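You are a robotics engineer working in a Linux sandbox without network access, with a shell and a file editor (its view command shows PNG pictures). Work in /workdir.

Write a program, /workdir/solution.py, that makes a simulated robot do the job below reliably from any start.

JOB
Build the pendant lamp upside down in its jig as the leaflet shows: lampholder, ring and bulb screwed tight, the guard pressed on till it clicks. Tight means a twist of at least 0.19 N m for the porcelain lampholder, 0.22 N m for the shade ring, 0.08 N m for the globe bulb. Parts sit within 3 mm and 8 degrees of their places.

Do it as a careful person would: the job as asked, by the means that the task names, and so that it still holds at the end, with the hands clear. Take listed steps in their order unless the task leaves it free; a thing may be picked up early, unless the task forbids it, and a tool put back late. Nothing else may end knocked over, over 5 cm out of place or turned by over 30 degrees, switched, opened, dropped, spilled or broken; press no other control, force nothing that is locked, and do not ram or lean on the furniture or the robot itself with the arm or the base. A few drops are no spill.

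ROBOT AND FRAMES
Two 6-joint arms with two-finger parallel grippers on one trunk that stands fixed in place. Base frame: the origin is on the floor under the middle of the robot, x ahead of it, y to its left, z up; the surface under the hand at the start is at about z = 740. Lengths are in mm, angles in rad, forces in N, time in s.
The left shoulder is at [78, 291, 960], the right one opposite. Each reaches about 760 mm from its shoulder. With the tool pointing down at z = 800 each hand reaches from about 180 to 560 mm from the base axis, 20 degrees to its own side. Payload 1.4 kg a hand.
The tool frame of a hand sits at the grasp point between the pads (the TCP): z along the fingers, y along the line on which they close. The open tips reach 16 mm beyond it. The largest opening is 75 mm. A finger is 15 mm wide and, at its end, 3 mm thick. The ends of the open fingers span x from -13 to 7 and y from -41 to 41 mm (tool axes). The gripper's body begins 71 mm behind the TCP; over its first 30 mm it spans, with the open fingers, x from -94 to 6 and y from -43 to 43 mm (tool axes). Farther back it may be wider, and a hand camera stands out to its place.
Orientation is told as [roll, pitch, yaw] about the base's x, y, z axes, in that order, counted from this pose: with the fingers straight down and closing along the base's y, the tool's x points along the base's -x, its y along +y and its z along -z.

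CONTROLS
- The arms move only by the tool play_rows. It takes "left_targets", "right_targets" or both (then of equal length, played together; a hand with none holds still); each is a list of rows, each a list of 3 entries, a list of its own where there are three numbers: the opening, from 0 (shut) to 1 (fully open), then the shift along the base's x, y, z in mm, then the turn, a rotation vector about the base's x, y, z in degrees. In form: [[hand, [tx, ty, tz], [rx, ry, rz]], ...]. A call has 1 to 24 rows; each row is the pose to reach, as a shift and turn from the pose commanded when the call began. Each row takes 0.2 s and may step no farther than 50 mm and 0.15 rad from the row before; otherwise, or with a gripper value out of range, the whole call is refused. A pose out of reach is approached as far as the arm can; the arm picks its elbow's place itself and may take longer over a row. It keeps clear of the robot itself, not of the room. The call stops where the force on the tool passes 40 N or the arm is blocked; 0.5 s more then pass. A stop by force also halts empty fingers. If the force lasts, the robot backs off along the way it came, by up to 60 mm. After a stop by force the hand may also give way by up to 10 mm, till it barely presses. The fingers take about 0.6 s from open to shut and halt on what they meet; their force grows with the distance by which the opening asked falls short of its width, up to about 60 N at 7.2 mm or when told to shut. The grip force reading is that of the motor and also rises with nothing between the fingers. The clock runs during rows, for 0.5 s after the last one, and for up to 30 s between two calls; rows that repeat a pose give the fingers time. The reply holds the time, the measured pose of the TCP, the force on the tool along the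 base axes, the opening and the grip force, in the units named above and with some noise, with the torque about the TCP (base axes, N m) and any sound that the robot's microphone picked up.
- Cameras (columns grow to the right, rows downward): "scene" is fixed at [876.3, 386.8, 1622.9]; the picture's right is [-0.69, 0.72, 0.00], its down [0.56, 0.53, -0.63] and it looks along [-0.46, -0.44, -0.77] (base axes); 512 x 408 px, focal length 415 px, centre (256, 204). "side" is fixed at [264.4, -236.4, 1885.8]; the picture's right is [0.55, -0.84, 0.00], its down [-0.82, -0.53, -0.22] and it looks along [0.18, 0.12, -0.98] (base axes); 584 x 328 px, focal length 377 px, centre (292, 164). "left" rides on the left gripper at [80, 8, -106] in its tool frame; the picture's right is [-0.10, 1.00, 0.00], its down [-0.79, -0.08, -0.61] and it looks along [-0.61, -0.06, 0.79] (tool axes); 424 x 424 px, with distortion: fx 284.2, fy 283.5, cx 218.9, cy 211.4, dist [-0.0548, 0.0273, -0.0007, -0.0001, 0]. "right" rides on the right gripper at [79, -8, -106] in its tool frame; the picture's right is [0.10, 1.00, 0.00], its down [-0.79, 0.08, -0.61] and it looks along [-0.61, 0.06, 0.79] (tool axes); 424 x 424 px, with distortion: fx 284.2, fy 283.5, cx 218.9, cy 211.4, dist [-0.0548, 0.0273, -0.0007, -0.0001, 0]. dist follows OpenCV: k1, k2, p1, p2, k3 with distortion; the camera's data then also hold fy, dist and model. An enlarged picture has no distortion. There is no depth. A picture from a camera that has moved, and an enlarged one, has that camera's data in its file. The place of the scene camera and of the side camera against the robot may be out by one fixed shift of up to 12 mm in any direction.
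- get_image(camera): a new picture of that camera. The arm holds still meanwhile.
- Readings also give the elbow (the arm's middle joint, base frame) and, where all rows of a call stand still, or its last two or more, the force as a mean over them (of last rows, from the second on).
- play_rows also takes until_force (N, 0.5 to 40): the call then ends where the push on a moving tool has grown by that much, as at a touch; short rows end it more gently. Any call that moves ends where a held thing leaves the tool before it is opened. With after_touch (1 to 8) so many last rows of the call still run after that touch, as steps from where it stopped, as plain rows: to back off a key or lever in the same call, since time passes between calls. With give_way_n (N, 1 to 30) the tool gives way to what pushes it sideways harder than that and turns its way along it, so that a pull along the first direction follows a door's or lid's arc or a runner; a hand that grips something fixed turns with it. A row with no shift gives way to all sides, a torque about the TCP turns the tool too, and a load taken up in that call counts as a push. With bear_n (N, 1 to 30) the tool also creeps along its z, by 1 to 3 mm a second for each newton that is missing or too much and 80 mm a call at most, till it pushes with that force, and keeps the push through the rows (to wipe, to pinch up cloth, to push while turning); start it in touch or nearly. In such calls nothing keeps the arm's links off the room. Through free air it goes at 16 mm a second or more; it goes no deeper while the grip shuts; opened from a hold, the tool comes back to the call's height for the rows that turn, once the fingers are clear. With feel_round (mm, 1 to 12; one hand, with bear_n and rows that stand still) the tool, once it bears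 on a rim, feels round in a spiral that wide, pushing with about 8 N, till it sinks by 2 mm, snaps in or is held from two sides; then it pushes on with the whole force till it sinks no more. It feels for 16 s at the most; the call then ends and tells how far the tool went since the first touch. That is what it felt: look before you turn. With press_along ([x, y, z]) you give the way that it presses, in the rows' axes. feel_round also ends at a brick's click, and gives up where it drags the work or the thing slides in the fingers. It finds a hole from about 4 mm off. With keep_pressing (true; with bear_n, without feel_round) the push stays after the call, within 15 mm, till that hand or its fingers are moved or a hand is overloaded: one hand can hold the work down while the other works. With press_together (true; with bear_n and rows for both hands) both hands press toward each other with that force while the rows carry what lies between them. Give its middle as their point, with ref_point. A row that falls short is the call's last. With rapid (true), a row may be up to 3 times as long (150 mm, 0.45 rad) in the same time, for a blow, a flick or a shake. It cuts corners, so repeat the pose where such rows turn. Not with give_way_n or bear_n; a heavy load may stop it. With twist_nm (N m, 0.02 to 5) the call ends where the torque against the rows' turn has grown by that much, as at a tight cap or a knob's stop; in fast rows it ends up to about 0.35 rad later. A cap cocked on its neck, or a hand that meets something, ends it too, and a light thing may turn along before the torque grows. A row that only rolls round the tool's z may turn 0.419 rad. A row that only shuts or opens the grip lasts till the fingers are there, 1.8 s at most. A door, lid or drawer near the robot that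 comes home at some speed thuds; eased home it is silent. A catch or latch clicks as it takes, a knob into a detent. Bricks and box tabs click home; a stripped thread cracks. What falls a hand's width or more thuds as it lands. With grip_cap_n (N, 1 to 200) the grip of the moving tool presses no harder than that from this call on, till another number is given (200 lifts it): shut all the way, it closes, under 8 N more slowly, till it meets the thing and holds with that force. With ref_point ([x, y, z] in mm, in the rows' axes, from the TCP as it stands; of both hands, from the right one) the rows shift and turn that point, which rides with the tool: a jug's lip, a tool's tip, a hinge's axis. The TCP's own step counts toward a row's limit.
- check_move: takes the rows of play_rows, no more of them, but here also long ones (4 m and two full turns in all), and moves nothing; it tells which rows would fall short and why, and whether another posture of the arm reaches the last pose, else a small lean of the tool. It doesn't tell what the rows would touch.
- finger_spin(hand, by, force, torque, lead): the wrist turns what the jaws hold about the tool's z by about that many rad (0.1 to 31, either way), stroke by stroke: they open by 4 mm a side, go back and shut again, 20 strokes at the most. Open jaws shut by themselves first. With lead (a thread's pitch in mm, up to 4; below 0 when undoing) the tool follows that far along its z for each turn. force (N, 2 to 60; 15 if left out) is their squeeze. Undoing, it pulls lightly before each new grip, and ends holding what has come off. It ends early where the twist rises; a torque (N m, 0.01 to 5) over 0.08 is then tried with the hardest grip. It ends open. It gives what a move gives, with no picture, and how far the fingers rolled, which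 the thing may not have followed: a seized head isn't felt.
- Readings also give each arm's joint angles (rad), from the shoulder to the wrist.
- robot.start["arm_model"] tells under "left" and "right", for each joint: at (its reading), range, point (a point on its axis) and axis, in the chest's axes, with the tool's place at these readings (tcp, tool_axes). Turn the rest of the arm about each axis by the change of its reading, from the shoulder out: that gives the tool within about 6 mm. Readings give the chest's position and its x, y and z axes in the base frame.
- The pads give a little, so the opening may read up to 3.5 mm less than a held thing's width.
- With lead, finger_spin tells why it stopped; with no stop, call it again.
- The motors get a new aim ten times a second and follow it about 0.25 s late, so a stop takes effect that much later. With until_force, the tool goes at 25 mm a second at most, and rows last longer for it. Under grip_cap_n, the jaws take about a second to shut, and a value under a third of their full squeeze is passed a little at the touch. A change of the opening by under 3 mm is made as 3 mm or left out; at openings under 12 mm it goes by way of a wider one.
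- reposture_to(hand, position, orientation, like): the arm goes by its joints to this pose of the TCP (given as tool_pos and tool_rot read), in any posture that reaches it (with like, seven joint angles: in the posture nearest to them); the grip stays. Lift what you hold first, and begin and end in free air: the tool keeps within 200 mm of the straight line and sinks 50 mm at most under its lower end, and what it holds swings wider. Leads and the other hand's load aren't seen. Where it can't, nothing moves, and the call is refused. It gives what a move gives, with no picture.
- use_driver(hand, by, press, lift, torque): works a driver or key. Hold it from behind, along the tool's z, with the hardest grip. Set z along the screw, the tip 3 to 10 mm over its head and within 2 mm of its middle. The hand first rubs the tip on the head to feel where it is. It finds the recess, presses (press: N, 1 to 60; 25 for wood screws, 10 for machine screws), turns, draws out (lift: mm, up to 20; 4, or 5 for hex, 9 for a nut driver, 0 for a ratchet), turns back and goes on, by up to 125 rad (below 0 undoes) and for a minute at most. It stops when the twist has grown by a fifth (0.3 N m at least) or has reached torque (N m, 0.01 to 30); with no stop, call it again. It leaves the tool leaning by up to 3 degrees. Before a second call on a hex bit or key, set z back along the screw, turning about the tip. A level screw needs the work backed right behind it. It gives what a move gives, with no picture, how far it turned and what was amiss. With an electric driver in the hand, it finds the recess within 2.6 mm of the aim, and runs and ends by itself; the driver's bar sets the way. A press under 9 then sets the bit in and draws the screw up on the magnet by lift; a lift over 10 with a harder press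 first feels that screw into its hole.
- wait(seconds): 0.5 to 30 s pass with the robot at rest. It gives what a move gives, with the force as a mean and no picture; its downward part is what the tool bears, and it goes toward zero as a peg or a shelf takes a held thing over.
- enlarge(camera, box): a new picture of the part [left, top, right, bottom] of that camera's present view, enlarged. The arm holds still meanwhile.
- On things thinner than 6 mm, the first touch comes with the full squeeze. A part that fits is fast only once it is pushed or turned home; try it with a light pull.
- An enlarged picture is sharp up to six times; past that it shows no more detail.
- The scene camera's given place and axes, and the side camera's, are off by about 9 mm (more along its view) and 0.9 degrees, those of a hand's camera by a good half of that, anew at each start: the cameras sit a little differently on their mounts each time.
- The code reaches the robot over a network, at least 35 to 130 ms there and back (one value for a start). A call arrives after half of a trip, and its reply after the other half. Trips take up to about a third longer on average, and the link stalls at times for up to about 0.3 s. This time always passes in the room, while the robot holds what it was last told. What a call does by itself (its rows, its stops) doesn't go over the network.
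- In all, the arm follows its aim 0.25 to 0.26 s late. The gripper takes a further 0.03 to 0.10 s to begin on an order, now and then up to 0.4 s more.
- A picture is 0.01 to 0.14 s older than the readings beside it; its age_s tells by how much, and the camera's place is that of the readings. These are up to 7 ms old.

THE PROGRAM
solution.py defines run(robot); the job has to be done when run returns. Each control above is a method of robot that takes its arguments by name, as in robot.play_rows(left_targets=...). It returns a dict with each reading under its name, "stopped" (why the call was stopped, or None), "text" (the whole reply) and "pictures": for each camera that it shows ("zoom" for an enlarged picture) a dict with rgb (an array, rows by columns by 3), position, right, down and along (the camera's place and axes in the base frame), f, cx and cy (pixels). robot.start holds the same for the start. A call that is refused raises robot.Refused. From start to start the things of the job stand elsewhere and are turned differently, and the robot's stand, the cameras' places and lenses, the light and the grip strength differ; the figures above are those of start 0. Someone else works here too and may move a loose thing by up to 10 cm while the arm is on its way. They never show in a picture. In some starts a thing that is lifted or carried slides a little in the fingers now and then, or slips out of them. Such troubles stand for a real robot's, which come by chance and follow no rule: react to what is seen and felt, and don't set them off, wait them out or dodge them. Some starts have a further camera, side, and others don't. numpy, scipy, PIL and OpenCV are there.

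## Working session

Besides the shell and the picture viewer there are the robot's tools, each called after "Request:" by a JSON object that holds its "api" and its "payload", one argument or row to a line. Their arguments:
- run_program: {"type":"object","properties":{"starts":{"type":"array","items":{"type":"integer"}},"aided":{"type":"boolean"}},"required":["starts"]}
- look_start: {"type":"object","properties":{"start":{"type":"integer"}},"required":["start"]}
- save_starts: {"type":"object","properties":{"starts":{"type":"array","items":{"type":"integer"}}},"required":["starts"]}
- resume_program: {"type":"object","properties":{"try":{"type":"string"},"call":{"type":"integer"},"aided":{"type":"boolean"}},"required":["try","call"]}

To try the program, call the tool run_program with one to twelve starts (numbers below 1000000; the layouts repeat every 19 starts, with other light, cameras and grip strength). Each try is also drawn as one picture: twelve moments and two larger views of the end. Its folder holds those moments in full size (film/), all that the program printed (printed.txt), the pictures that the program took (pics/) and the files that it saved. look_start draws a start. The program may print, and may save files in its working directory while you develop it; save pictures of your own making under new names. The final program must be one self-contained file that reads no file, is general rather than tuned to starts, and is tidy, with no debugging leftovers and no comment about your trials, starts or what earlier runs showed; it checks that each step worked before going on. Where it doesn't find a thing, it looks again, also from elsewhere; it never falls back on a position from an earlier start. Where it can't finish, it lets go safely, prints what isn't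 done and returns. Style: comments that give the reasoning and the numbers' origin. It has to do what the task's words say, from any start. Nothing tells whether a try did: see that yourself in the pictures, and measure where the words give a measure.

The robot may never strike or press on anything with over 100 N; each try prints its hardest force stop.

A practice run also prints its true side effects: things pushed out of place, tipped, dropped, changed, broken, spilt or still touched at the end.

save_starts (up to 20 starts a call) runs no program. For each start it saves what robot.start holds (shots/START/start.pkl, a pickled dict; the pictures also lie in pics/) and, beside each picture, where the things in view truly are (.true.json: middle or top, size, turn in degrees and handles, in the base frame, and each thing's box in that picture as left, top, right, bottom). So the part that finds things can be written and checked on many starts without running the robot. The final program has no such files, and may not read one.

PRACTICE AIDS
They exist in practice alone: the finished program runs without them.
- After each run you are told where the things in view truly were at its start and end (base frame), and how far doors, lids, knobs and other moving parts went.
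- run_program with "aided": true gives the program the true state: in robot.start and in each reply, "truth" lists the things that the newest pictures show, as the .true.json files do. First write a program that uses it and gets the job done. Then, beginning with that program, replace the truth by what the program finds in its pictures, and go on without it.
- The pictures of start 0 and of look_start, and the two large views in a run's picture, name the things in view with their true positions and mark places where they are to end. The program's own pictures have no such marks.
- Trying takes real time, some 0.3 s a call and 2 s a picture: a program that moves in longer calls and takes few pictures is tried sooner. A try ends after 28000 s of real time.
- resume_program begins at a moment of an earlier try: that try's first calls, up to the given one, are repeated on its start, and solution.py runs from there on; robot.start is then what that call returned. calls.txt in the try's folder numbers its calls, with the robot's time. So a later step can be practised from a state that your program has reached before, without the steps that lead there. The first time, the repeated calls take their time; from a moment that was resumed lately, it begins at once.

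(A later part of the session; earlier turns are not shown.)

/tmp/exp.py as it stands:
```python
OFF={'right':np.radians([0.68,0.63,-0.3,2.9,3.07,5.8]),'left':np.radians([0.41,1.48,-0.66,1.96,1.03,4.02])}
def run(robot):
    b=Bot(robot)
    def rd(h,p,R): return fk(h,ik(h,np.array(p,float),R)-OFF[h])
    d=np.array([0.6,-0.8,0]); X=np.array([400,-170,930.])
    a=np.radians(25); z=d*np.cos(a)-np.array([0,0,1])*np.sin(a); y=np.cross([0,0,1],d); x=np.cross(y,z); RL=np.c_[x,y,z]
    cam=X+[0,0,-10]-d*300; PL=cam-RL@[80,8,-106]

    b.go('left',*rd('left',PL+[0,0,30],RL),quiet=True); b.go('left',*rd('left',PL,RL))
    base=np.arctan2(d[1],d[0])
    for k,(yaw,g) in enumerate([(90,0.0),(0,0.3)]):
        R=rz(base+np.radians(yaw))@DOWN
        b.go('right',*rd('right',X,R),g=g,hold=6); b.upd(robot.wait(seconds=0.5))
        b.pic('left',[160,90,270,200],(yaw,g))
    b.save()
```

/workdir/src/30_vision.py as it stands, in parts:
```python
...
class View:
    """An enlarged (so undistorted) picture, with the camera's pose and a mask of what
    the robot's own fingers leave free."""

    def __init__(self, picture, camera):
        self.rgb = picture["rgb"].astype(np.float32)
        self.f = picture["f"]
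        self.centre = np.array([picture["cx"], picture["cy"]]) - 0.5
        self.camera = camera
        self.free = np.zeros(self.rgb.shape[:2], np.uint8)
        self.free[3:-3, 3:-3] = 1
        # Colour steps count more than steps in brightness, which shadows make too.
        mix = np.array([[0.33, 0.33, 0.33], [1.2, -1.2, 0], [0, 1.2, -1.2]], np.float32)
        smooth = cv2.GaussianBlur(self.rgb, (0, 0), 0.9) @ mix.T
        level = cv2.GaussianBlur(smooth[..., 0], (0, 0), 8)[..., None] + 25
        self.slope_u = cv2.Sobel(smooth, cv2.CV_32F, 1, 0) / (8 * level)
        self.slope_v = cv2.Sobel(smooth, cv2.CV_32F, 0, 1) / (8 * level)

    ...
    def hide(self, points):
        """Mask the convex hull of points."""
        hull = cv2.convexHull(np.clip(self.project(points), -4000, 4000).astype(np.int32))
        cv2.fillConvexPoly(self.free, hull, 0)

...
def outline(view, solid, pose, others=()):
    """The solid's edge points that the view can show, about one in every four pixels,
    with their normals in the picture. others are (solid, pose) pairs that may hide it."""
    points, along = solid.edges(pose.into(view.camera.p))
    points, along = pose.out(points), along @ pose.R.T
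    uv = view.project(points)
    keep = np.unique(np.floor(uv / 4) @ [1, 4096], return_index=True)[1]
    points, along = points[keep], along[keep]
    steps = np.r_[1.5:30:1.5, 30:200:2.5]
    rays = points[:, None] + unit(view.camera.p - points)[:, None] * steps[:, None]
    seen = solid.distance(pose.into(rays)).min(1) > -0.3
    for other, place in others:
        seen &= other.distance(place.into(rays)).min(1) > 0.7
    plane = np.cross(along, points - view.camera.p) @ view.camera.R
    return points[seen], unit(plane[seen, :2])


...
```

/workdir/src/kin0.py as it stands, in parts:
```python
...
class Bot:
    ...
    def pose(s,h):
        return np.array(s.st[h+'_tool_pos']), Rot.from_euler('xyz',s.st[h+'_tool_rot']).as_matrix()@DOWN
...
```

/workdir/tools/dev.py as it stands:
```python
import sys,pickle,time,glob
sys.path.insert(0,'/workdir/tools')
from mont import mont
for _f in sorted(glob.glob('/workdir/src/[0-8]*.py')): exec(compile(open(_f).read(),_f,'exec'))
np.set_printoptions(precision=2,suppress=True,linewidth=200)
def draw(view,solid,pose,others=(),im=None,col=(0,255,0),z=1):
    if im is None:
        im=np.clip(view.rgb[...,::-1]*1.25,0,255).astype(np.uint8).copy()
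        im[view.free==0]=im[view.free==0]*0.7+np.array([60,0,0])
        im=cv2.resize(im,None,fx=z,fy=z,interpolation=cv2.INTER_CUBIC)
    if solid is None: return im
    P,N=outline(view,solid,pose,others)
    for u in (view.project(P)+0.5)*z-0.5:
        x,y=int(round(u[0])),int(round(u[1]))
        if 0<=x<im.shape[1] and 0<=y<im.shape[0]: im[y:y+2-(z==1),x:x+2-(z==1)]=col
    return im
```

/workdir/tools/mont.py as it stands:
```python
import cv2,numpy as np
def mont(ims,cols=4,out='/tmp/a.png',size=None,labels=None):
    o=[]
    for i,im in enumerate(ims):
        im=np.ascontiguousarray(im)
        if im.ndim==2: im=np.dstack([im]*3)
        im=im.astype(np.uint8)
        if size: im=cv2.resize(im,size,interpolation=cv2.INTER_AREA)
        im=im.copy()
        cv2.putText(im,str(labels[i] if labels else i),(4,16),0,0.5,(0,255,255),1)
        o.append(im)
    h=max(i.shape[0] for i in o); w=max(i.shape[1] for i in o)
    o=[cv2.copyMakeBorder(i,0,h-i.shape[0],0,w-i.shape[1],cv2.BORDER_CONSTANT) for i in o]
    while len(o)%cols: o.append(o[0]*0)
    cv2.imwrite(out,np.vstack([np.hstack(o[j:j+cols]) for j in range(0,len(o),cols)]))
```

```bash
cd /workdir
cat > src/10_geometry.py <<'E'

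# ---------------------------------------------------------------------------
# Frames and the arm's kinematics. Most of these work on whole stacks of poses.
# ---------------------------------------------------------------------------

TABLE = 740.0                      # height of the table top, from the task sheet
UP = np.array([0.0, 0.0, 1.0])
DOWN = np.diag([-1.0, 1.0, -1.0])  # the tool's axes when its orientation reads zero


def rot_about(axis, angle):
    i, j = (axis + 1) % 3, (axis + 2) % 3
    rot = np.zeros(np.shape(angle) + (3, 3))
    rot[..., axis, axis] = 1
    rot[..., i, i] = rot[..., j, j] = np.cos(angle)
    rot[..., j, i], rot[..., i, j] = np.sin(angle), -np.sin(angle)
    return rot


rot_x, rot_y, rot_z = (partial(rot_about, axis) for axis in range(3))


def rot_of(vector):
    return Rotation.from_rotvec(np.array(vector, float)).as_matrix()


def vector_of(rot):
    return Rotation.from_matrix(np.array(rot)).as_rotvec()


def rotate(rot, v):
    return (rot @ np.asarray(v, float)[..., None])[..., 0]


def unit(v):
    return v / (norm(v, axis=-1, keepdims=True) + 1e-12)


def angle_between(a, b):
    """In degrees."""
    return np.degrees(np.arctan2(norm(np.cross(a, b), axis=-1), np.sum(a * b, -1)))


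def swing(a, b):
    """The smallest rotation that takes direction a to direction b."""
    return rot_of(unit(np.cross(a, b)) * angle_between(a, b) * RAD)


class Pose:
    """A frame: its origin p and its axes R (as columns) in the frame above."""

    def __init__(self, p=(0, 0, 0), R=np.eye(3)):
        stack = np.broadcast_shapes(np.shape(p)[:-1], np.shape(R)[:-2])
        self.p, self.R = np.zeros(stack + (3,)) + p, np.zeros(stack + (3, 3)) + R

    def __getitem__(self, index):
        return Pose(self.p[index], self.R[index])

    def __mul__(self, other):
        return Pose(self.p + rotate(self.R, other.p), self.R @ other.R)

    def inv(self):
        back = self.R.swapaxes(-1, -2)
        return Pose(-rotate(back, self.p), back)

    def out(self, points):
        """Points of this frame in the frame above."""
        turned = np.asarray(points, float) @ self.R.swapaxes(-1, -2)
        return turned + (self.p[..., None, :] if np.ndim(points) > 1 else self.p)

    def into(self, points):
        return (np.asarray(points, float) - self.p) @ self.R

    def shifted(self, by):
        return Pose(self.p + by, self.R)

    def turned(self, rot, about):
        return Pose(about + rotate(rot, self.p - about), rot @ self.R)

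    def spun(self, degrees):
        """Turned about its own z."""
        return Pose(self.p, self.R @ rot_z(np.asarray(degrees) * RAD))

    def toward(self, other, parts):
        """The poses at these parts (0 to 1) of the straight way to another pose."""
        turns = rot_of(np.multiply.outer(parts, vector_of(other.R @ self.R.T)))
        return Pose(self.p + np.multiply.outer(parts, other.p - self.p), turns @ self.R)

    @property
    def axis(self):
        return self.R[..., 2]


# Link lengths, read off robot.start["arm_model"]; both arms are alike. The TCP lies
# 44 mm beside the last joint's axis, on the camera's side.
SHOULDER, UPPER_ARM, WRIST = 20.0, 264.0, 73.9
FOREARM = np.array([-60.0, 0.0, 245.0])
HAND = np.array([44.2, 0.0, 166.3])
# The joints' ranges. The elbow is kept 12 degrees short of straight, where a
# millimetre of reach would take a wide swing of the joints.
LOW = np.array([-2.58, -1.535, 0.45, -1.535, -1.535, -2.059])
HIGH = np.array([2.58, 2.059, 3.0, 1.535, 1.535, 2.059])


def links(q):
    """The frames of the elbow, the wrist and the tool at joint angles q, measured from
    the first joint's axis at shoulder height."""
    pan = rot_z(q[..., 0])
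    upper = pan @ rot_y(q[..., 1])
    elbow = Pose(pan[..., 0] * SHOULDER + upper[..., 2] * UPPER_ARM, upper @ rot_y(q[..., 2]))
    wrist = Pose(elbow.out(FOREARM), elbow.R @ rot_y(q[..., 3]))
    hand = wrist.R @ rot_x(q[..., 4]) @ rot_z(q[..., 5])
    return elbow, wrist, Pose(wrist.p + wrist.axis * WRIST + hand @ HAND, hand)


def joints(tool):
    """The inverse of links, elbow up. Beyond the arm's reach the elbow comes out
    straight, which is outside its range above."""
    w = tool.p - tool.R @ HAND
    pan = np.arctan2(w[..., 1], w[..., 0])
    m = rot_z(-pan) @ tool.R
    pitch = np.arctan2(m[..., 0, 2], m[..., 2, 2]) % (2 * np.pi)
    r = np.hypot(w[..., 0], w[..., 1]) - SHOULDER - WRIST * np.sin(pitch)
    z = w[..., 2] - WRIST * np.cos(pitch)
    fore = norm(FOREARM)
    bend = np.arccos(np.clip((r * r + z * z - UPPER_ARM ** 2 - fore ** 2) / (2 * UPPER_ARM * fore), -1, 1))
    lift = np.arctan2(r, z) - np.arctan2(fore * np.sin(bend), UPPER_ARM + fore * np.cos(bend))
    elbow = bend + np.arctan2(-FOREARM[0], FOREARM[2])
    return np.stack([pan, lift, elbow, pitch - lift - elbow,
                     np.arcsin(np.clip(-m[..., 1, 2], -1, 1)), np.arctan2(m[..., 1, 0], m[..., 1, 1])], -1)


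# ---------------------------------------------------------------------------
# Solids: each gives its distance from points, and the edges that an eye would see
# ---------------------------------------------------------------------------

def polygon_edges(corners, step=1.5):
    """Points along a closed polygon, and the direction of the edge at each."""
    points, along = [], []
    for a, b in zip(corners, np.roll(corners, -1, 0)):
        n = max(2, int(norm(b - a) / step))
        points.append(a + np.outer((np.arange(n) + 0.5) / n, b - a))
        along.append(np.tile(unit(b - a), (n, 1)))
    return np.vstack(points), np.vstack(along)


def circle(radius, z, n, start=0.0):
    a = start + np.arange(n) * 2 * np.pi / n
    return np.c_[radius * np.cos(a), radius * np.sin(a), np.full(n, float(z))]


class Turned:
    """A solid of revolution about z.

    The profile runs anticlockwise through (radius, height) corners. A corner with a
    third entry is a crease that shows in pictures even where it is no silhouette.
    """
    CELL, PAD = 0.5, 60.0

    def __init__(self, profile):
        self.corners = np.array([c[:2] for c in profile], float)
        self.crease = np.array([len(c) > 2 for c in profile])
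        self.radius, self.height = self.corners.max(0)
        size = (np.array([self.height + 2 * self.PAD, self.radius + self.PAD]) / self.CELL).astype(int)
        inside = np.zeros(size, np.uint8)
        cv2.fillPoly(inside, [np.round((self.corners + [0, self.PAD]) / self.CELL * 16).astype(np.int32)], 1, shift=4)
        depth = ndimage.distance_transform_edt(inside) - 1
        self.grid = self.CELL * np.where(inside, -depth, ndimage.distance_transform_edt(1 - inside))

    def distance(self, points):
        """True within PAD of the solid; farther off it gives PAD or more."""
        rows, columns = self.grid.shape
        row = np.clip((points[..., 2] + self.PAD) / self.CELL + 0.5, 0, rows - 1)
        column = np.minimum(np.hypot(points[..., 0], points[..., 1]) / self.CELL + 0.5, columns - 1)
        return self.grid[row.astype(int), column.astype(int)]

    def edges(self, eye):
        a, step = self.corners, np.roll(self.corners, -1, 0) - self.corners
        normal = unit(np.c_[step[:, 1], -step[:, 0]])
        reach, bearing = np.hypot(eye[0], eye[1]), np.arctan2(eye[1], eye[0])
        # A face is turned to the eye where slope * cos(angle - bearing) + rest > 0.
        slope = normal[:, 0] * reach
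        rest = normal[:, 1] * (eye[2] - a[:, 1]) - normal[:, 0] * a[:, 0]
        ring = circle(1.0, 0, 180, bearing)
        facing = slope[:, None] * np.cos(np.arange(180) * 2 * RAD) + rest[:, None] > 0
        before = np.roll(facing, 1, 0)
        convex = (np.roll(normal, 1, 0) * step).sum(1) < 0
        shows = ((facing != before) & convex[:, None]) | (facing & before & self.crease[:, None])
        i, j = np.nonzero(shows & (a[:, :1] > 1))
        points, along = [ring[j] * a[i, :1] + UP * a[i, 1:]], [np.cross(UP, ring[j])]
        for k in np.nonzero((np.abs(rest) < np.abs(slope)) & (normal[:, 0] > 0))[0]:
            n = int(norm(step[k]) / 1.5) + 1
            rz = a[k] + np.outer((np.arange(n) + 0.5) / n, step[k])
            for side in (-1, 1):
                out = rot_z(bearing + side * np.arccos(-rest[k] / slope[k]))[:, 0]
                points.append(out * rz[:, :1] + UP * rz[:, 1:])
                along.append(np.tile(unit(out * step[k, 0] + UP * step[k, 1]), (n, 1)))
        return np.vstack(points), np.vstack(along)


class Box:
    """A box that stands on z = 0, about the z axis."""

    def __init__(self, length, width, height):
        self.half = np.array([length, width, height]) / 2
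        self.radius, self.height = np.hypot(length, width) / 2, height

    def distance(self, points):
        d = np.abs(points - UP * self.half[2]) - self.half
        return norm(np.maximum(d, 0), axis=-1) + np.minimum(d.max(-1), 0)

    def edges(self, eye):
        foot = np.array([[-1, -1, 0], [1, -1, 0], [1, 1, 0], [-1, 1, 0]]) * self.half
        low, high = polygon_edges(foot), polygon_edges(foot + UP * self.height)
        return np.vstack([low[0], high[0]]), np.vstack([low[1], high[1]])


class Group:
    """Several solids as one, with marks on them (outlines of holes and screw heads)."""

    def __init__(self, solids, marks=()):
        self.solids, self.marks = solids, [polygon_edges(m) for m in marks]
        self.radius, self.height = max(s.radius for s in solids), max(s.height for s in solids)

    def distance(self, points):
        return np.min([s.distance(points) for s in self.solids], 0)

    def edges(self, eye):
        found = [s.edges(eye) for s in self.solids] + self.marks
        return np.vstack([f[0] for f in found]), np.vstack([f[1] for f in found])
E
cat > src/00_head.py <<'E'
"""Build the pendant lamp upside down in its jig."""
from collections import namedtuple
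from functools import partial
from itertools import product

import cv2
import numpy as np
from numpy.linalg import norm
from scipy import ndimage
from scipy.optimize import least_squares
from scipy.spatial.transform import Rotation

RAD = np.pi / 180
E
cat > src/40_arm.py <<'E'

# ---------------------------------------------------------------------------
# One arm: its true pose from its readings, its moves and its camera
# ---------------------------------------------------------------------------

OPEN = 75.0  # the largest opening

# The gripper as balls (x, y, z, radius) in the tool frame, measured in pictures of it.
# A finger's y counts from its inner face.
FINGER_END = np.array([(5.5, 1.5, 14.5, 1.5), (-2.5, 1.5, 14.5, 1.5), (4.5, 2.5, 6, 2.5), (-10, 2.5, 5, 2.5),
                       (3, 4, -8, 4), (-9, 4, -8, 4), (-21, 4, -8, 4)])
FINGER_ROOT = np.array([(0, 7, -24, 7), (-18, 7, -24, 7), (-37, 7, -26, 7), (-4, 12, -45, 11), (-26, 12, -45, 11),
                        (-48, 12, -43, 11), (-68, 12, -48, 11), (-85, 12, -53, 11)])
PALM = np.array([(x, y, -67, 13) for x in (-83, -57, -31, -6) for y in (-29, 0, 29)])
BEHIND = np.array([(-44, 0, -100, 30), (-44, 0, -140, 30), (-85, 0, -90, 14),
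                   (20, 0, -113, 8), (50, 0, -113, 8), (81, 0, -114, 19)])
# The wrist's motors in the wrist's frame, and the forearm in the elbow's.
WRIST_BALLS = np.array([(0, 0, 0, 45), (0, 0, 74, 40), (-70, 0, 74, 40)])
FOREARM_BALLS = np.array([(-60, 0, 100, 38), (-60, 0, 170, 38)])


def finger(balls, opening, side):
    return (balls + [0, opening / 2, 0, 0]) * [1, side, 1, 1]


def camera_pose(picture):
    axes = np.c_[picture["right"], picture["down"], picture["along"]]
    return Pose(picture["position"], Rotation.from_matrix(axes).as_matrix())


class Setback(Exception):
    """A step didn't go as planned."""


class Arm:
    """Joint angles q are always those of the readings; poses are always true ones.

    errors turns the one into the other. It holds the offsets of the six joints, the
    shift (3) and tilt (2) of the arm's stand, and the shift (3) and turn (3) of the
    camera on its mount.
    """

    def __init__(self, robot, name):
        self.robot, self.name, self.reply = robot, name, robot.start
        self.base = robot.start["chest position"] + np.array(robot.start["arm_model"][name]["point"][0]) * [1, 1, 0]
        self.outward = np.sign(self.base[1])
        picture = robot.start["pictures"][name]
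        self.mount = self.pose_as_read().inv() * camera_pose(picture)
        self.lens = {key: picture[key] for key in ("f", "cx", "cy")}
        self.size = len(picture["rgb"])
        self.errors = np.zeros(17)
        self.opening = OPEN  # as ordered; 0 while it grips
        self.held = None     # the thing in the fingers
        self.hold = None     # its pose in the tool's frame

    def reads(self, what):
        return np.array(self.reply[f"{self.name}_{what}"])

    def pose_as_read(self):
        return Pose(self.reads("tool_pos") - self.base, Rotation.from_euler("xyz", self.reads("tool_rot")).as_matrix() @ DOWN)

    @property
    def q(self):
        return joints(self.pose_as_read())

    @property
    def tool(self):
        return self.frames(self.q)[2]

    def stand(self):
        return Pose(self.base + self.errors[6:9], rot_x(self.errors[9]) @ rot_y(self.errors[10]))

    def frames(self, q):
        stand = self.stand()
        return [stand * frame for frame in links(q + self.errors[:6])]

    def solve(self, tool):
        return joints(self.stand().inv() * tool) - self.errors[:6]

    def eye(self):
        """The camera's pose in the tool's frame."""
        return self.mount * Pose(self.errors[11:14], rot_of(self.errors[14:]))

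    def camera(self, q):
        return self.frames(q)[2] * self.eye()

    def leeway(self, q):
        """How far (rad) the joints are from their limits, both as read and in truth. The
        arm may swing 65 degrees toward the other one, which is parked beyond that."""
        both = np.stack([q, q + self.errors[:6]])
        return np.minimum(np.minimum(both - LOW, HIGH - both).min((0, -1)), 65 * RAD + q[..., 0] * self.outward)

    def balls(self, q, opening):
        """Centres and radii of the balls that stand for the hand and forearm. The radii
        hold a margin, which grows from nothing at the fingertips."""
        fingers = [finger(balls, opening, side) for balls in (FINGER_END, FINGER_ROOT) for side in (-1, 1)]
        hand = np.vstack(fingers + [PALM, BEHIND])
        elbow, wrist, tool = self.frames(q)
        centres = np.concatenate([tool.out(hand[:, :3]), wrist.out(WRIST_BALLS[:, :3]), elbow.out(FOREARM_BALLS[:, :3])], -2)
        return centres, np.r_[hand[:, 3] + np.clip(-hand[:, 2] / 20, 0, 5), WRIST_BALLS[:, 3] + 8, FOREARM_BALLS[:, 3] + 8]

    def play(self, path, **how):
        """Play joint angles as rows. Rows count from the commanded pose, which the tool
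        trails a little, so counting from the pose as read takes out the last call's lag."""
        here, poses = self.pose_as_read(), links(np.array(path))[2]
        turns = np.degrees(vector_of(poses.R @ here.R.T))
        rows = [[self.opening / OPEN, shift.tolist(), turn.tolist()] for shift, turn in zip(poses.p - here.p, turns)]
        self.reply = self.robot.play_rows(**{self.name + "_targets": rows}, **how)
        if self.held:
            self.held.pose = self.tool * self.hold
        return self.reply["stopped"]

    def follow(self, corners):
        """Go through free air along straight lines in joint space, and come to rest."""
        corners = np.vstack([self.q, corners])
        fine = np.vstack([np.linspace(a, b, 200) for a, b in zip(corners, corners[1:])])
        tool = links(fine)[2]
        turn = norm(np.diff(tool.R, axis=0), axis=(1, 2)) / np.sqrt(2)
        # A row may step 50 mm and 0.15 rad; these steps leave room for the lag.
        rows = np.r_[0, np.cumsum(np.maximum(norm(np.diff(tool.p, axis=0), axis=1) / 32, turn / 0.11))]
        n = int(rows[-1]) + 2
        path = fine[np.searchsorted(rows, rows[-1] * np.sin(np.linspace(0, 1, n + 1)[1:] * np.pi / 2) ** 0 * np.linspace(0, 1, n + 1)[1:] - 1e-9)]
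        for part in np.array_split(path, n // 22 + 1):
            stopped = self.play(np.vstack([part, part[-1:], part[-1:]]))
            if stopped or norm(self.pose_as_read().p - links(part[-1])[2].p) > 12:
                raise Setback(f"the {self.name} arm was held up on its way")

    def look(self, point=None, radius=None):
        """A View of a ball about a point, or of all that the camera sees."""
        box = np.array([0, 0, self.size, self.size], float)
        if point is not None:
            c = self.camera(self.q).into(point)
            depth = max(c[2], 50)
            middle = c[:2] / depth * self.lens["f"] + [self.lens["cx"], self.lens["cy"]]
            half = np.clip(radius * norm(c) / depth ** 2 * self.lens["f"], self.size / 10, self.size / 2)
            middle = np.clip(middle, half, self.size - half)
            box = np.r_[middle - half, middle + half]
        picture = self.robot.enlarge(camera=self.name, box=np.round(box).tolist())["pictures"]["zoom"]
        q = joints((camera_pose(picture) * self.mount.inv()).shifted(-self.base))
        view = View(picture, self, q)
        # The mask needs a wider margin as long as the camera's mount is unknown.
        tool, margin = self.frames(q)[2], 1.5 if self.errors.any() else 5.0
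        for side in (-1, 1):
            end, root = (finger(balls, self.reads("width"), side) for balls in (FINGER_END, FINGER_ROOT))
            for balls in (end, np.vstack([end[-3:], root]), np.vstack([root[3:], PALM])):
                corners = balls[:, None, :3] + (balls[:, None, 3:] + margin) * np.vstack([np.eye(3), -np.eye(3), CUBE])
                view.hide(tool.out(corners.reshape(-1, 3)))
        return view
E
python3 - <<'E'
s=open('/workdir/src/40_arm.py').read()
s=s.replace("path = fine[np.searchsorted(rows, rows[-1] * np.sin(np.linspace(0, 1, n + 1)[1:] * np.pi / 2) ** 0 * np.linspace(0, 1, n + 1)[1:] - 1e-9)]","path = fine[np.searchsorted(rows, np.linspace(0, rows[-1], n + 1)[1:] - 1e-9)]")
s=s.replace("""                corners = balls[:, None, :3] + (balls[:, None, 3:] + margin) * np.vstack([np.eye(3), -np.eye(3), CUBE])
                view.hide(tool.out(corners.reshape(-1, 3)))""","""                skin = balls[:, None, :3] + (balls[:, None, 3:] + margin) * ALL_WAYS
                view.hide(tool.out(skin.reshape(-1, 3)))""")
s=s.replace("""

def finger(""","""ALL_WAYS = unit(np.array(list(product((-1.0, 0.0, 1.0), repeat=3))))


def finger(""",1)
s=s.replace("""        self.mount = self.pose_as_read().inv() * camera_pose(picture)""","""        self.mount = self.pose_as_read().inv() * camera_pose(picture).shifted(-self.base)""")
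open('/workdir/src/40_arm.py','w').write(s)
s=open('/workdir/src/30_vision.py').read()
s=s.replace('''    """An enlarged (so undistorted) picture, with the camera's pose and a mask of what
    the robot's own fingers leave free."""

    def __init__(self, picture, camera):''','''    """An enlarged (so undistorted) picture that an arm took at joint angles q, with a mask
    of what the robot's own fingers leave free."""

    def __init__(self, picture, arm, q):''').replace("        self.camera = camera\n","        self.arm, self.q, self.camera = arm, q, arm.camera(q)\n")
s=s.replace("    seen = solid.distance(pose.into(rays)).min(1) > -0.3\n","""    # A ray starts on the surface; farther on, a near miss counts as a hit, so that the
    # steps can't jump a thin wall.
    seen = np.all(solid.distance(pose.into(rays)) > np.where(steps < 16, -0.3, 0.4), 1)
""")
open('/workdir/src/30_vision.py','w').write(s)
E
cat > tools/tap.py <<'E'


# ---- development harness (not part of the final program) ----
import pickle, time
np.set_printoptions(precision=2, suppress=True, linewidth=200)
class Tap:
    def __init__(s, robot): s.r = robot; s.start = robot.start; s.Refused = robot.Refused; s.log = [('start', {}, robot.start)]
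    def __getattr__(s, name):
        if name.startswith('_'): raise AttributeError(name)
        def call(**kw):
            r = getattr(s.r, name)(**kw); s.log.append((name, kw, r)); return r
        return call
    def save(s): pickle.dump(s.log, open('log.pkl', 'wb'))
E
cat > tools/build.sh <<'E'
#!/bin/bash
# build.sh            -> final program;  build.sh exp.py -> program + harness + experiment
cd /workdir; cat src/[0-9]*.py > solution.py
if [ -n "$1" ]; then cat tools/tap.py "$@" >> solution.py; fi
python3 -m py_compile solution.py
E
chmod +x tools/build.sh; mkdir -p exp; mv src/kin0.py tools/
cat > /tmp/t.py <<'E'
exec(open('/workdir/tools/dev.py').read())
class R: start=pickle.load(open('/workdir/shots/0/start.pkl','rb'))
a=Arm(R,'right'); print(a.q,a.tool.p,a.mount.p)
for r,z,p in ((330,1000,3),(400,1040,28),(250,1000,0),(230,1000,-8),(300,1030,15),(520,1050,45)):
    q=a.solve(Pose([60+r,-300,z],rot_y(-p*RAD)@DOWN)); c=a.camera(q); print(r,z,p,q,a.leeway(q),c.p,[ (c.p+ (d:=c.R@[0,v,1])*(740-c.p[2])/d[2])[0].round()-60 for v in (-.74,-.1,.3)])
E
python3 /tmp/t.py
```

```text
[-0.55  0.09  1.78  1.28  0.01 -0.55] [ 267.3 -455.6  970. ] [  78.6    -8.24 -107.26]
330 1000 3 [ 0.    0.35  1.32  1.42 -0.    0.  ] 0.11901824188447652 [ 305.89 -308.24 1103.  ] [np.float64(272.0), np.float64(499.0), np.float64(811.0)]
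400 1040 28 [ 0.    0.23  1.36  1.07 -0.    0.  ] 0.4699776304438237 [ 340.24 -308.24 1097.8 ] [np.float64(480.0), np.float64(897.0), np.float64(2914.0)]
250 1000 0 [ 0.    0.09  1.66  1.4  -0.    0.  ] 0.13627422354628704 [ 231.4  -308.24 1107.26] [np.float64(179.0), np.float64(400.0), np.float64(682.0)]
230 1000 -8 [ 0.    0.13  1.64  1.51 -0.    0.  ] 0.02484415589981026 [ 227.09 -308.24 1117.15] [np.float64(122.0), np.float64(334.0), np.float64(561.0)]
300 1030 15 [ 0.    0.05  1.56  1.27 -0.    0.  ] 0.26748670663970064 [ 256.32 -308.24 1113.26] [np.float64(305.0), np.float64(595.0), np.float64(1182.0)]
520 1050 45 [ 0.    0.45  1.15  0.76 -0.    0.  ] 0.6973752972402358 [ 448.58 -308.24 1070.26] [np.float64(733.0), np.float64(1803.0), np.float64(-1636.0)]
```

```bash
cd /workdir; cat > exp/survey.py <<'E'
def posture(arm, pan, radius, height, pitch):
    turn = rot_z(pan * RAD * arm.outward)
    return joints(Pose(turn @ [radius, 0, height - arm.base[2]], turn @ rot_y(-pitch * RAD) @ DOWN))
NEAR, MID, FAR = (230, 1000, -3), (350, 1020, 8), (420, 1050, 26)
def run(robot):
    robot = Tap(robot); arms = [Arm(robot, n) for n in ('left', 'right')]
    for a in arms: a.follow([posture(a, 55, 260, 1020, 8)])
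    for a in arms:
        for pan, band in ((95, NEAR), (55, MID), (40, FAR), (0, FAR), (-40, FAR), (-48, MID), (-35, NEAR), (3, MID), (33, NEAR)):
            a.follow([posture(a, pan, *band)]); a.look()
        a.follow([posture(a, 55, 260, 1020, 8)])
    robot.save()
E
tools/build.sh exp/survey.py
```

```text
(no output)
```

Request:
{"api": "run_program", "payload": {
  "starts": [19,20,21,24,25,32,35,36]
}}

```text
start 19: the program ran to its end; ended at 60 s after 40 calls; force stops 0; side effects: none; picture: runs/009_start19/film.png
truly, at the start (base frame, mm): socket cup middle [639.0, -94.0, 770.0], turned 78.0 degrees; shade gasket middle [409.0, -232.0, 744.0], turned 119.0 degrees; dome shade middle [618.0, 181.0, 777.0], turned 174.0 degrees; shade gasket middle [363.0, -524.0, 744.0], turned -69.0 degrees; porcelain lampholder middle [445.0, 287.0, 769.0], turned 33.0 degrees; shade ring middle [354.0, -641.0, 747.0], turned -98.0 degrees; globe bulb middle [464.0, -32.0, 759.0], turned 37.0 degrees; wire guard middle [533.0, -555.0, 771.0], turned -175.0 degrees; parts block middle [355.0, 30.0, 755.0], turned -90.0 degrees
truly, at the end (base frame, mm): socket cup middle [639.0, -94.0, 770.0], turned 78.0 degrees; shade gasket middle [409.0, -232.0, 744.0], turned 119.0 degrees; dome shade middle [618.0, 181.0, 777.0], turned 174.0 degrees; shade gasket middle [363.0, -524.0, 744.0], turned -69.0 degrees; porcelain lampholder middle [445.0, 287.0, 769.0], turned 33.0 degrees; shade ring middle [354.0, -641.0, 747.0], turned -98.0 degrees; globe bulb middle [464.0, -32.0, 759.0], turned 37.0 degrees; wire guard middle [533.0, -555.0, 771.0], turned -175.0 degrees; oak floor sample middle [350.0, 820.0, 748.0], turned -98.0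 degrees

start 20: the program ran to its end; ended at 59 s after 40 calls; force stops 0; side effects: none; picture: runs/009_start20/film.png
truly, at the start (base frame, mm): socket cup middle [365.0, -221.0, 766.0], turned 130.0 degrees; shade gasket middle [512.0, -408.0, 744.0], turned -77.0 degrees; dome shade middle [602.0, 58.0, 777.0], turned 12.0 degrees; shade gasket middle [441.0, -219.0, 744.0], turned 62.0 degrees; porcelain lampholder middle [417.0, 157.0, 769.0], turned 41.0 degrees; shade ring middle [394.0, -568.0, 747.0], turned -100.0 degrees; globe bulb middle [526.0, -162.0, 759.0], turned 136.0 degrees; wire guard middle [580.0, -587.0, 771.0], turned -170.0 degrees; parts block middle [405.0, -20.0, 755.0], turned -90.0 degrees
truly, at the end (base frame, mm): socket cup middle [365.0, -221.0, 766.0], turned 130.0 degrees; shade gasket middle [512.0, -408.0, 744.0], turned -77.0 degrees; dome shade middle [602.0, 58.0, 777.0], turned 12.0 degrees; shade gasket middle [441.0, -219.0, 744.0], turned 62.0 degrees; porcelain lampholder middle [417.0, 157.0, 769.0], turned 41.0 degrees; shade ring middle [394.0, -568.0, 747.0], turned -100.0 degrees; globe bulb middle [526.0, -162.0, 759.0], turned 136.0 degrees; wire guard middle [580.0, -587.0, 771.0], turned -170.0 degrees; oak floor sample middle [400.0, 770.0, 748.0], turned -98.0 degrees

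start 21: the program ran to its end; ended at 63 s after 40 calls; force stops 0; side effects: none; picture: runs/009_start21/film.png
truly, at the start (base frame, mm): socket cup middle [653.0, -22.0, 767.0], turned -48.0 degrees; shade gasket middle [311.0, -275.0, 744.0], turned -132.0 degrees; dome shade middle [632.0, -273.0, 777.0], turned 164.0 degrees; shade gasket middle [213.0, -396.0, 744.0], turned -102.0 degrees; porcelain lampholder middle [681.0, 33.0, 769.0], turned -160.0 degrees; shade ring middle [60.0, -581.0, 747.0], turned -145.0 degrees; globe bulb middle [395.0, -309.0, 759.0], turned 50.0 degrees; wire guard middle [272.0, -645.0, 771.0], turned -127.0 degrees; parts block middle [500.0, -110.0, 755.0], turned -133.0 degrees
truly, at the end (base frame, mm): socket cup middle [653.0, -22.0, 767.0], turned -48.0 degrees; shade gasket middle [311.0, -275.0, 744.0], turned -132.0 degrees; dome shade middle [632.0, -273.0, 777.0], turned 164.0 degrees; shade gasket middle [213.0, -396.0, 744.0], turned -102.0 degrees; porcelain lampholder middle [681.0, 33.0, 769.0], turned -160.0 degrees; shade ring middle [60.0, -581.0, 747.0], turned -145.0 degrees; globe bulb middle [395.0, -309.0, 759.0], turned 50.0 degrees; wire guard middle [272.0, -645.0, 771.0], turned -127.0 degrees

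start 24: the program ran to its end; ended at 61 s after 40 calls; force stops 0; side effects: none; picture: runs/009_start24/film.png
truly, at the start (base frame, mm): socket cup middle [590.0, -250.0, 770.0], turned 7.0 degrees; shade gasket middle [373.0, -439.0, 744.0], turned 101.0 degrees; dome shade middle [759.0, -89.0, 777.0], turned 21.0 degrees; shade gasket middle [223.0, -389.0, 744.0], turned -168.0 degrees; porcelain lampholder middle [645.0, 88.0, 769.0], turned 18.0 degrees; shade ring middle [305.0, -331.0, 747.0], turned -55.0 degrees; globe bulb middle [399.0, -155.0, 759.0], turned 74.0 degrees; wire guard middle [268.0, -628.0, 771.0], turned -126.0 degrees; parts block middle [520.0, -53.0, 755.0], turned -135.0 degrees
truly, at the end (base frame, mm): socket cup middle [590.0, -250.0, 770.0], turned 7.0 degrees; shade gasket middle [373.0, -439.0, 744.0], turned 101.0 degrees; dome shade middle [759.0, -89.0, 777.0], turned 21.0 degrees; shade gasket middle [223.0, -389.0, 744.0], turned -168.0 degrees; porcelain lampholder middle [645.0, 88.0, 769.0], turned 18.0 degrees; shade ring middle [305.0, -331.0, 747.0], turned -55.0 degrees; globe bulb middle [399.0, -155.0, 759.0], turned 74.0 degrees; wire guard middle [268.0, -628.0, 771.0], turned -126.0 degrees

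start 25: the program ran to its end; ended at 58 s after 40 calls; force stops 0; side effects: none; picture: runs/009_start25/film.png
truly, at the start (base frame, mm): socket cup middle [392.0, -250.0, 770.0], turned -166.0 degrees; shade gasket middle [487.0, -326.0, 744.0], turned 122.0 degrees; dome shade middle [606.0, 247.0, 777.0], turned -175.0 degrees; shade gasket middle [377.0, -365.0, 744.0], turned -93.0 degrees; porcelain lampholder middle [531.0, 53.0, 769.0], turned 131.0 degrees; shade ring middle [578.0, -340.0, 747.0], turned -108.0 degrees; globe bulb middle [471.0, -88.0, 760.0], turned 53.0 degrees; wire guard middle [629.0, -542.0, 771.0], turned 162.0 degrees; parts block middle [405.0, 80.0, 755.0], turned -90.0 degrees
truly, at the end (base frame, mm): socket cup middle [392.0, -250.0, 770.0], turned -166.0 degrees; shade gasket middle [487.0, -326.0, 744.0], turned 122.0 degrees; dome shade middle [606.0, 247.0, 777.0], turned -175.0 degrees; shade gasket middle [377.0, -365.0, 744.0], turned -93.0 degrees; porcelain lampholder middle [531.0, 53.0, 769.0], turned 131.0 degrees; shade ring middle [578.0, -340.0, 747.0], turned -108.0 degrees; globe bulb middle [471.0, -88.0, 760.0], turned 53.0 degrees; wire guard middle [629.0, -542.0, 771.0], turned 162.0 degrees

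start 32: the program ran to its end; ended at 60 s after 40 calls; force stops 0; side effects: none; picture: runs/009_start32/film.png
truly, at the start (base frame, mm): socket cup middle [405.0, -219.0, 770.0], turned 153.0 degrees; shade gasket middle [243.0, -243.0, 744.0], turned 136.0 degrees; dome shade middle [695.0, -153.0, 777.0], turned -65.0 degrees; shade gasket middle [211.0, -339.0, 744.0], turned 114.0 degrees; porcelain lampholder middle [602.0, 13.0, 769.0], turned -85.0 degrees; shade ring middle [53.0, -479.0, 747.0], turned -118.0 degrees; globe bulb middle [594.0, -320.0, 759.0], turned -24.0 degrees; wire guard middle [170.0, -601.0, 771.0], turned -128.0 degrees; parts block middle [414.0, -88.0, 755.0], turned -135.0 degrees
truly, at the end (base frame, mm): socket cup middle [405.0, -219.0, 770.0], turned 153.0 degrees; shade gasket middle [243.0, -243.0, 744.0], turned 136.0 degrees; dome shade middle [695.0, -153.0, 777.0], turned -65.0 degrees; shade gasket middle [211.0, -339.0, 744.0], turned 114.0 degrees; porcelain lampholder middle [602.0, 13.0, 769.0], turned -85.0 degrees; shade ring middle [53.0, -479.0, 747.0], turned -118.0 degrees; globe bulb middle [594.0, -320.0, 759.0], turned -24.0 degrees; wire guard middle [170.0, -601.0, 771.0], turned -128.0 degrees; lamp leaflet middle [603.0, -599.0, 873.0], turned -141.0 degrees

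start 35: the program ran to its end; ended at 61 s after 40 calls; force stops 0; side effects: none; picture: runs/009_start35/film.png
truly, at the start (base frame, mm): socket cup middle [347.0, -137.0, 770.0], turned 54.0 degrees; shade gasket middle [500.0, -388.0, 744.0], turned -35.0 degrees; dome shade middle [749.0, -64.0, 777.0], turned -130.0 degrees; shade gasket middle [383.0, -371.0, 744.0], turned 63.0 degrees; porcelain lampholder middle [748.0, 185.0, 769.0], turned -155.0 degrees; shade ring middle [334.0, -257.0, 747.0], turned 47.0 degrees; globe bulb middle [510.0, 18.0, 787.0], turned -146.0 degrees; wire guard middle [271.0, -528.0, 771.0], turned -53.0 degrees; parts block middle [552.0, 46.0, 755.0], turned -146.0 degrees
truly, at the end (base frame, mm): socket cup middle [347.0, -137.0, 770.0], turned 54.0 degrees; shade gasket middle [500.0, -388.0, 744.0], turned -35.0 degrees; dome shade middle [749.0, -64.0, 777.0], turned -130.0 degrees; shade gasket middle [383.0, -371.0, 744.0], turned 63.0 degrees; porcelain lampholder middle [748.0, 185.0, 769.0], turned -155.0 degrees; shade ring middle [334.0, -257.0, 747.0], turned 47.0 degrees; globe bulb middle [510.0, 18.0, 787.0], turned -146.0 degrees; wire guard middle [271.0, -528.0, 771.0], turned -53.0 degrees

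start 36: the program ran to its end; ended at 61 s after 41 calls; force stops 0; side effects: none; picture: runs/009_start36/film.png
truly, at the start (base frame, mm): socket cup middle [542.0, 228.0, 770.0], turned -38.0 degrees; shade gasket middle [342.0, 87.0, 744.0], turned -5.0 degrees; dome shade middle [573.0, 478.0, 777.0], turned 111.0 degrees; shade gasket middle [354.0, -129.0, 744.0], turned -105.0 degrees; porcelain lampholder middle [345.0, 535.0, 769.0], turned -108.0 degrees; shade ring middle [327.0, -282.0, 747.0], turned -88.0 degrees; globe bulb middle [423.0, 253.0, 759.0], turned 142.0 degrees; wire guard middle [530.0, -156.0, 771.0], turned 170.0 degrees; parts block middle [355.0, 380.0, 755.0], turned -90.0 degrees
truly, at the end (base frame, mm): socket cup middle [542.0, 228.0, 770.0], turned -38.0 degrees; shade gasket middle [342.0, 87.0, 744.0], turned -5.0 degrees; dome shade middle [573.0, 478.0, 777.0], turned 111.0 degrees; shade gasket middle [354.0, -129.0, 744.0], turned -105.0 degrees; porcelain lampholder middle [345.0, 535.0, 769.0], turned -108.0 degrees; shade ring middle [327.0, -282.0, 747.0], turned -88.0 degrees; globe bulb middle [423.0, 253.0, 759.0], turned 142.0 degrees; wire guard middle [530.0, -156.0, 771.0], turned 170.0 degrees; parts block middle [355.0, 380.0, 755.0], turned -90.0 degrees
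```

```bash
cd /workdir
cat >> tools/dev.py <<'E'
class Replay:
    """serves recorded pictures to Arm.look"""
    def __init__(s,path): s.log=pickle.load(open(path,'rb')); s.start=s.log[0][2]
    def enlarge(s,**kw): return s.cur
def logged_views(path,errors=None):
    r=Replay(path); arms={n:Arm(r,n) for n in('left','right')}; V=[]
    for n in arms:
        if errors: arms[n].errors=errors[n]
    for name,kw,rep in r.log[1:]:
        if name=='enlarge' and kw['camera'] in arms: r.cur=rep; V.append(arms[kw['camera']].look())
        else:
            for a in arms.values():
                if a.name+'_tool_pos' in rep: a.reply=rep
    return arms,V
E
python3 - <<'E'
exec(open('tools/dev.py').read())
a,V=logged_views('runs/009_start32/log.pkl')
mont([draw(v,None,None) for v in V],6,size=(300,300))
E
```

```text
(no output)
```

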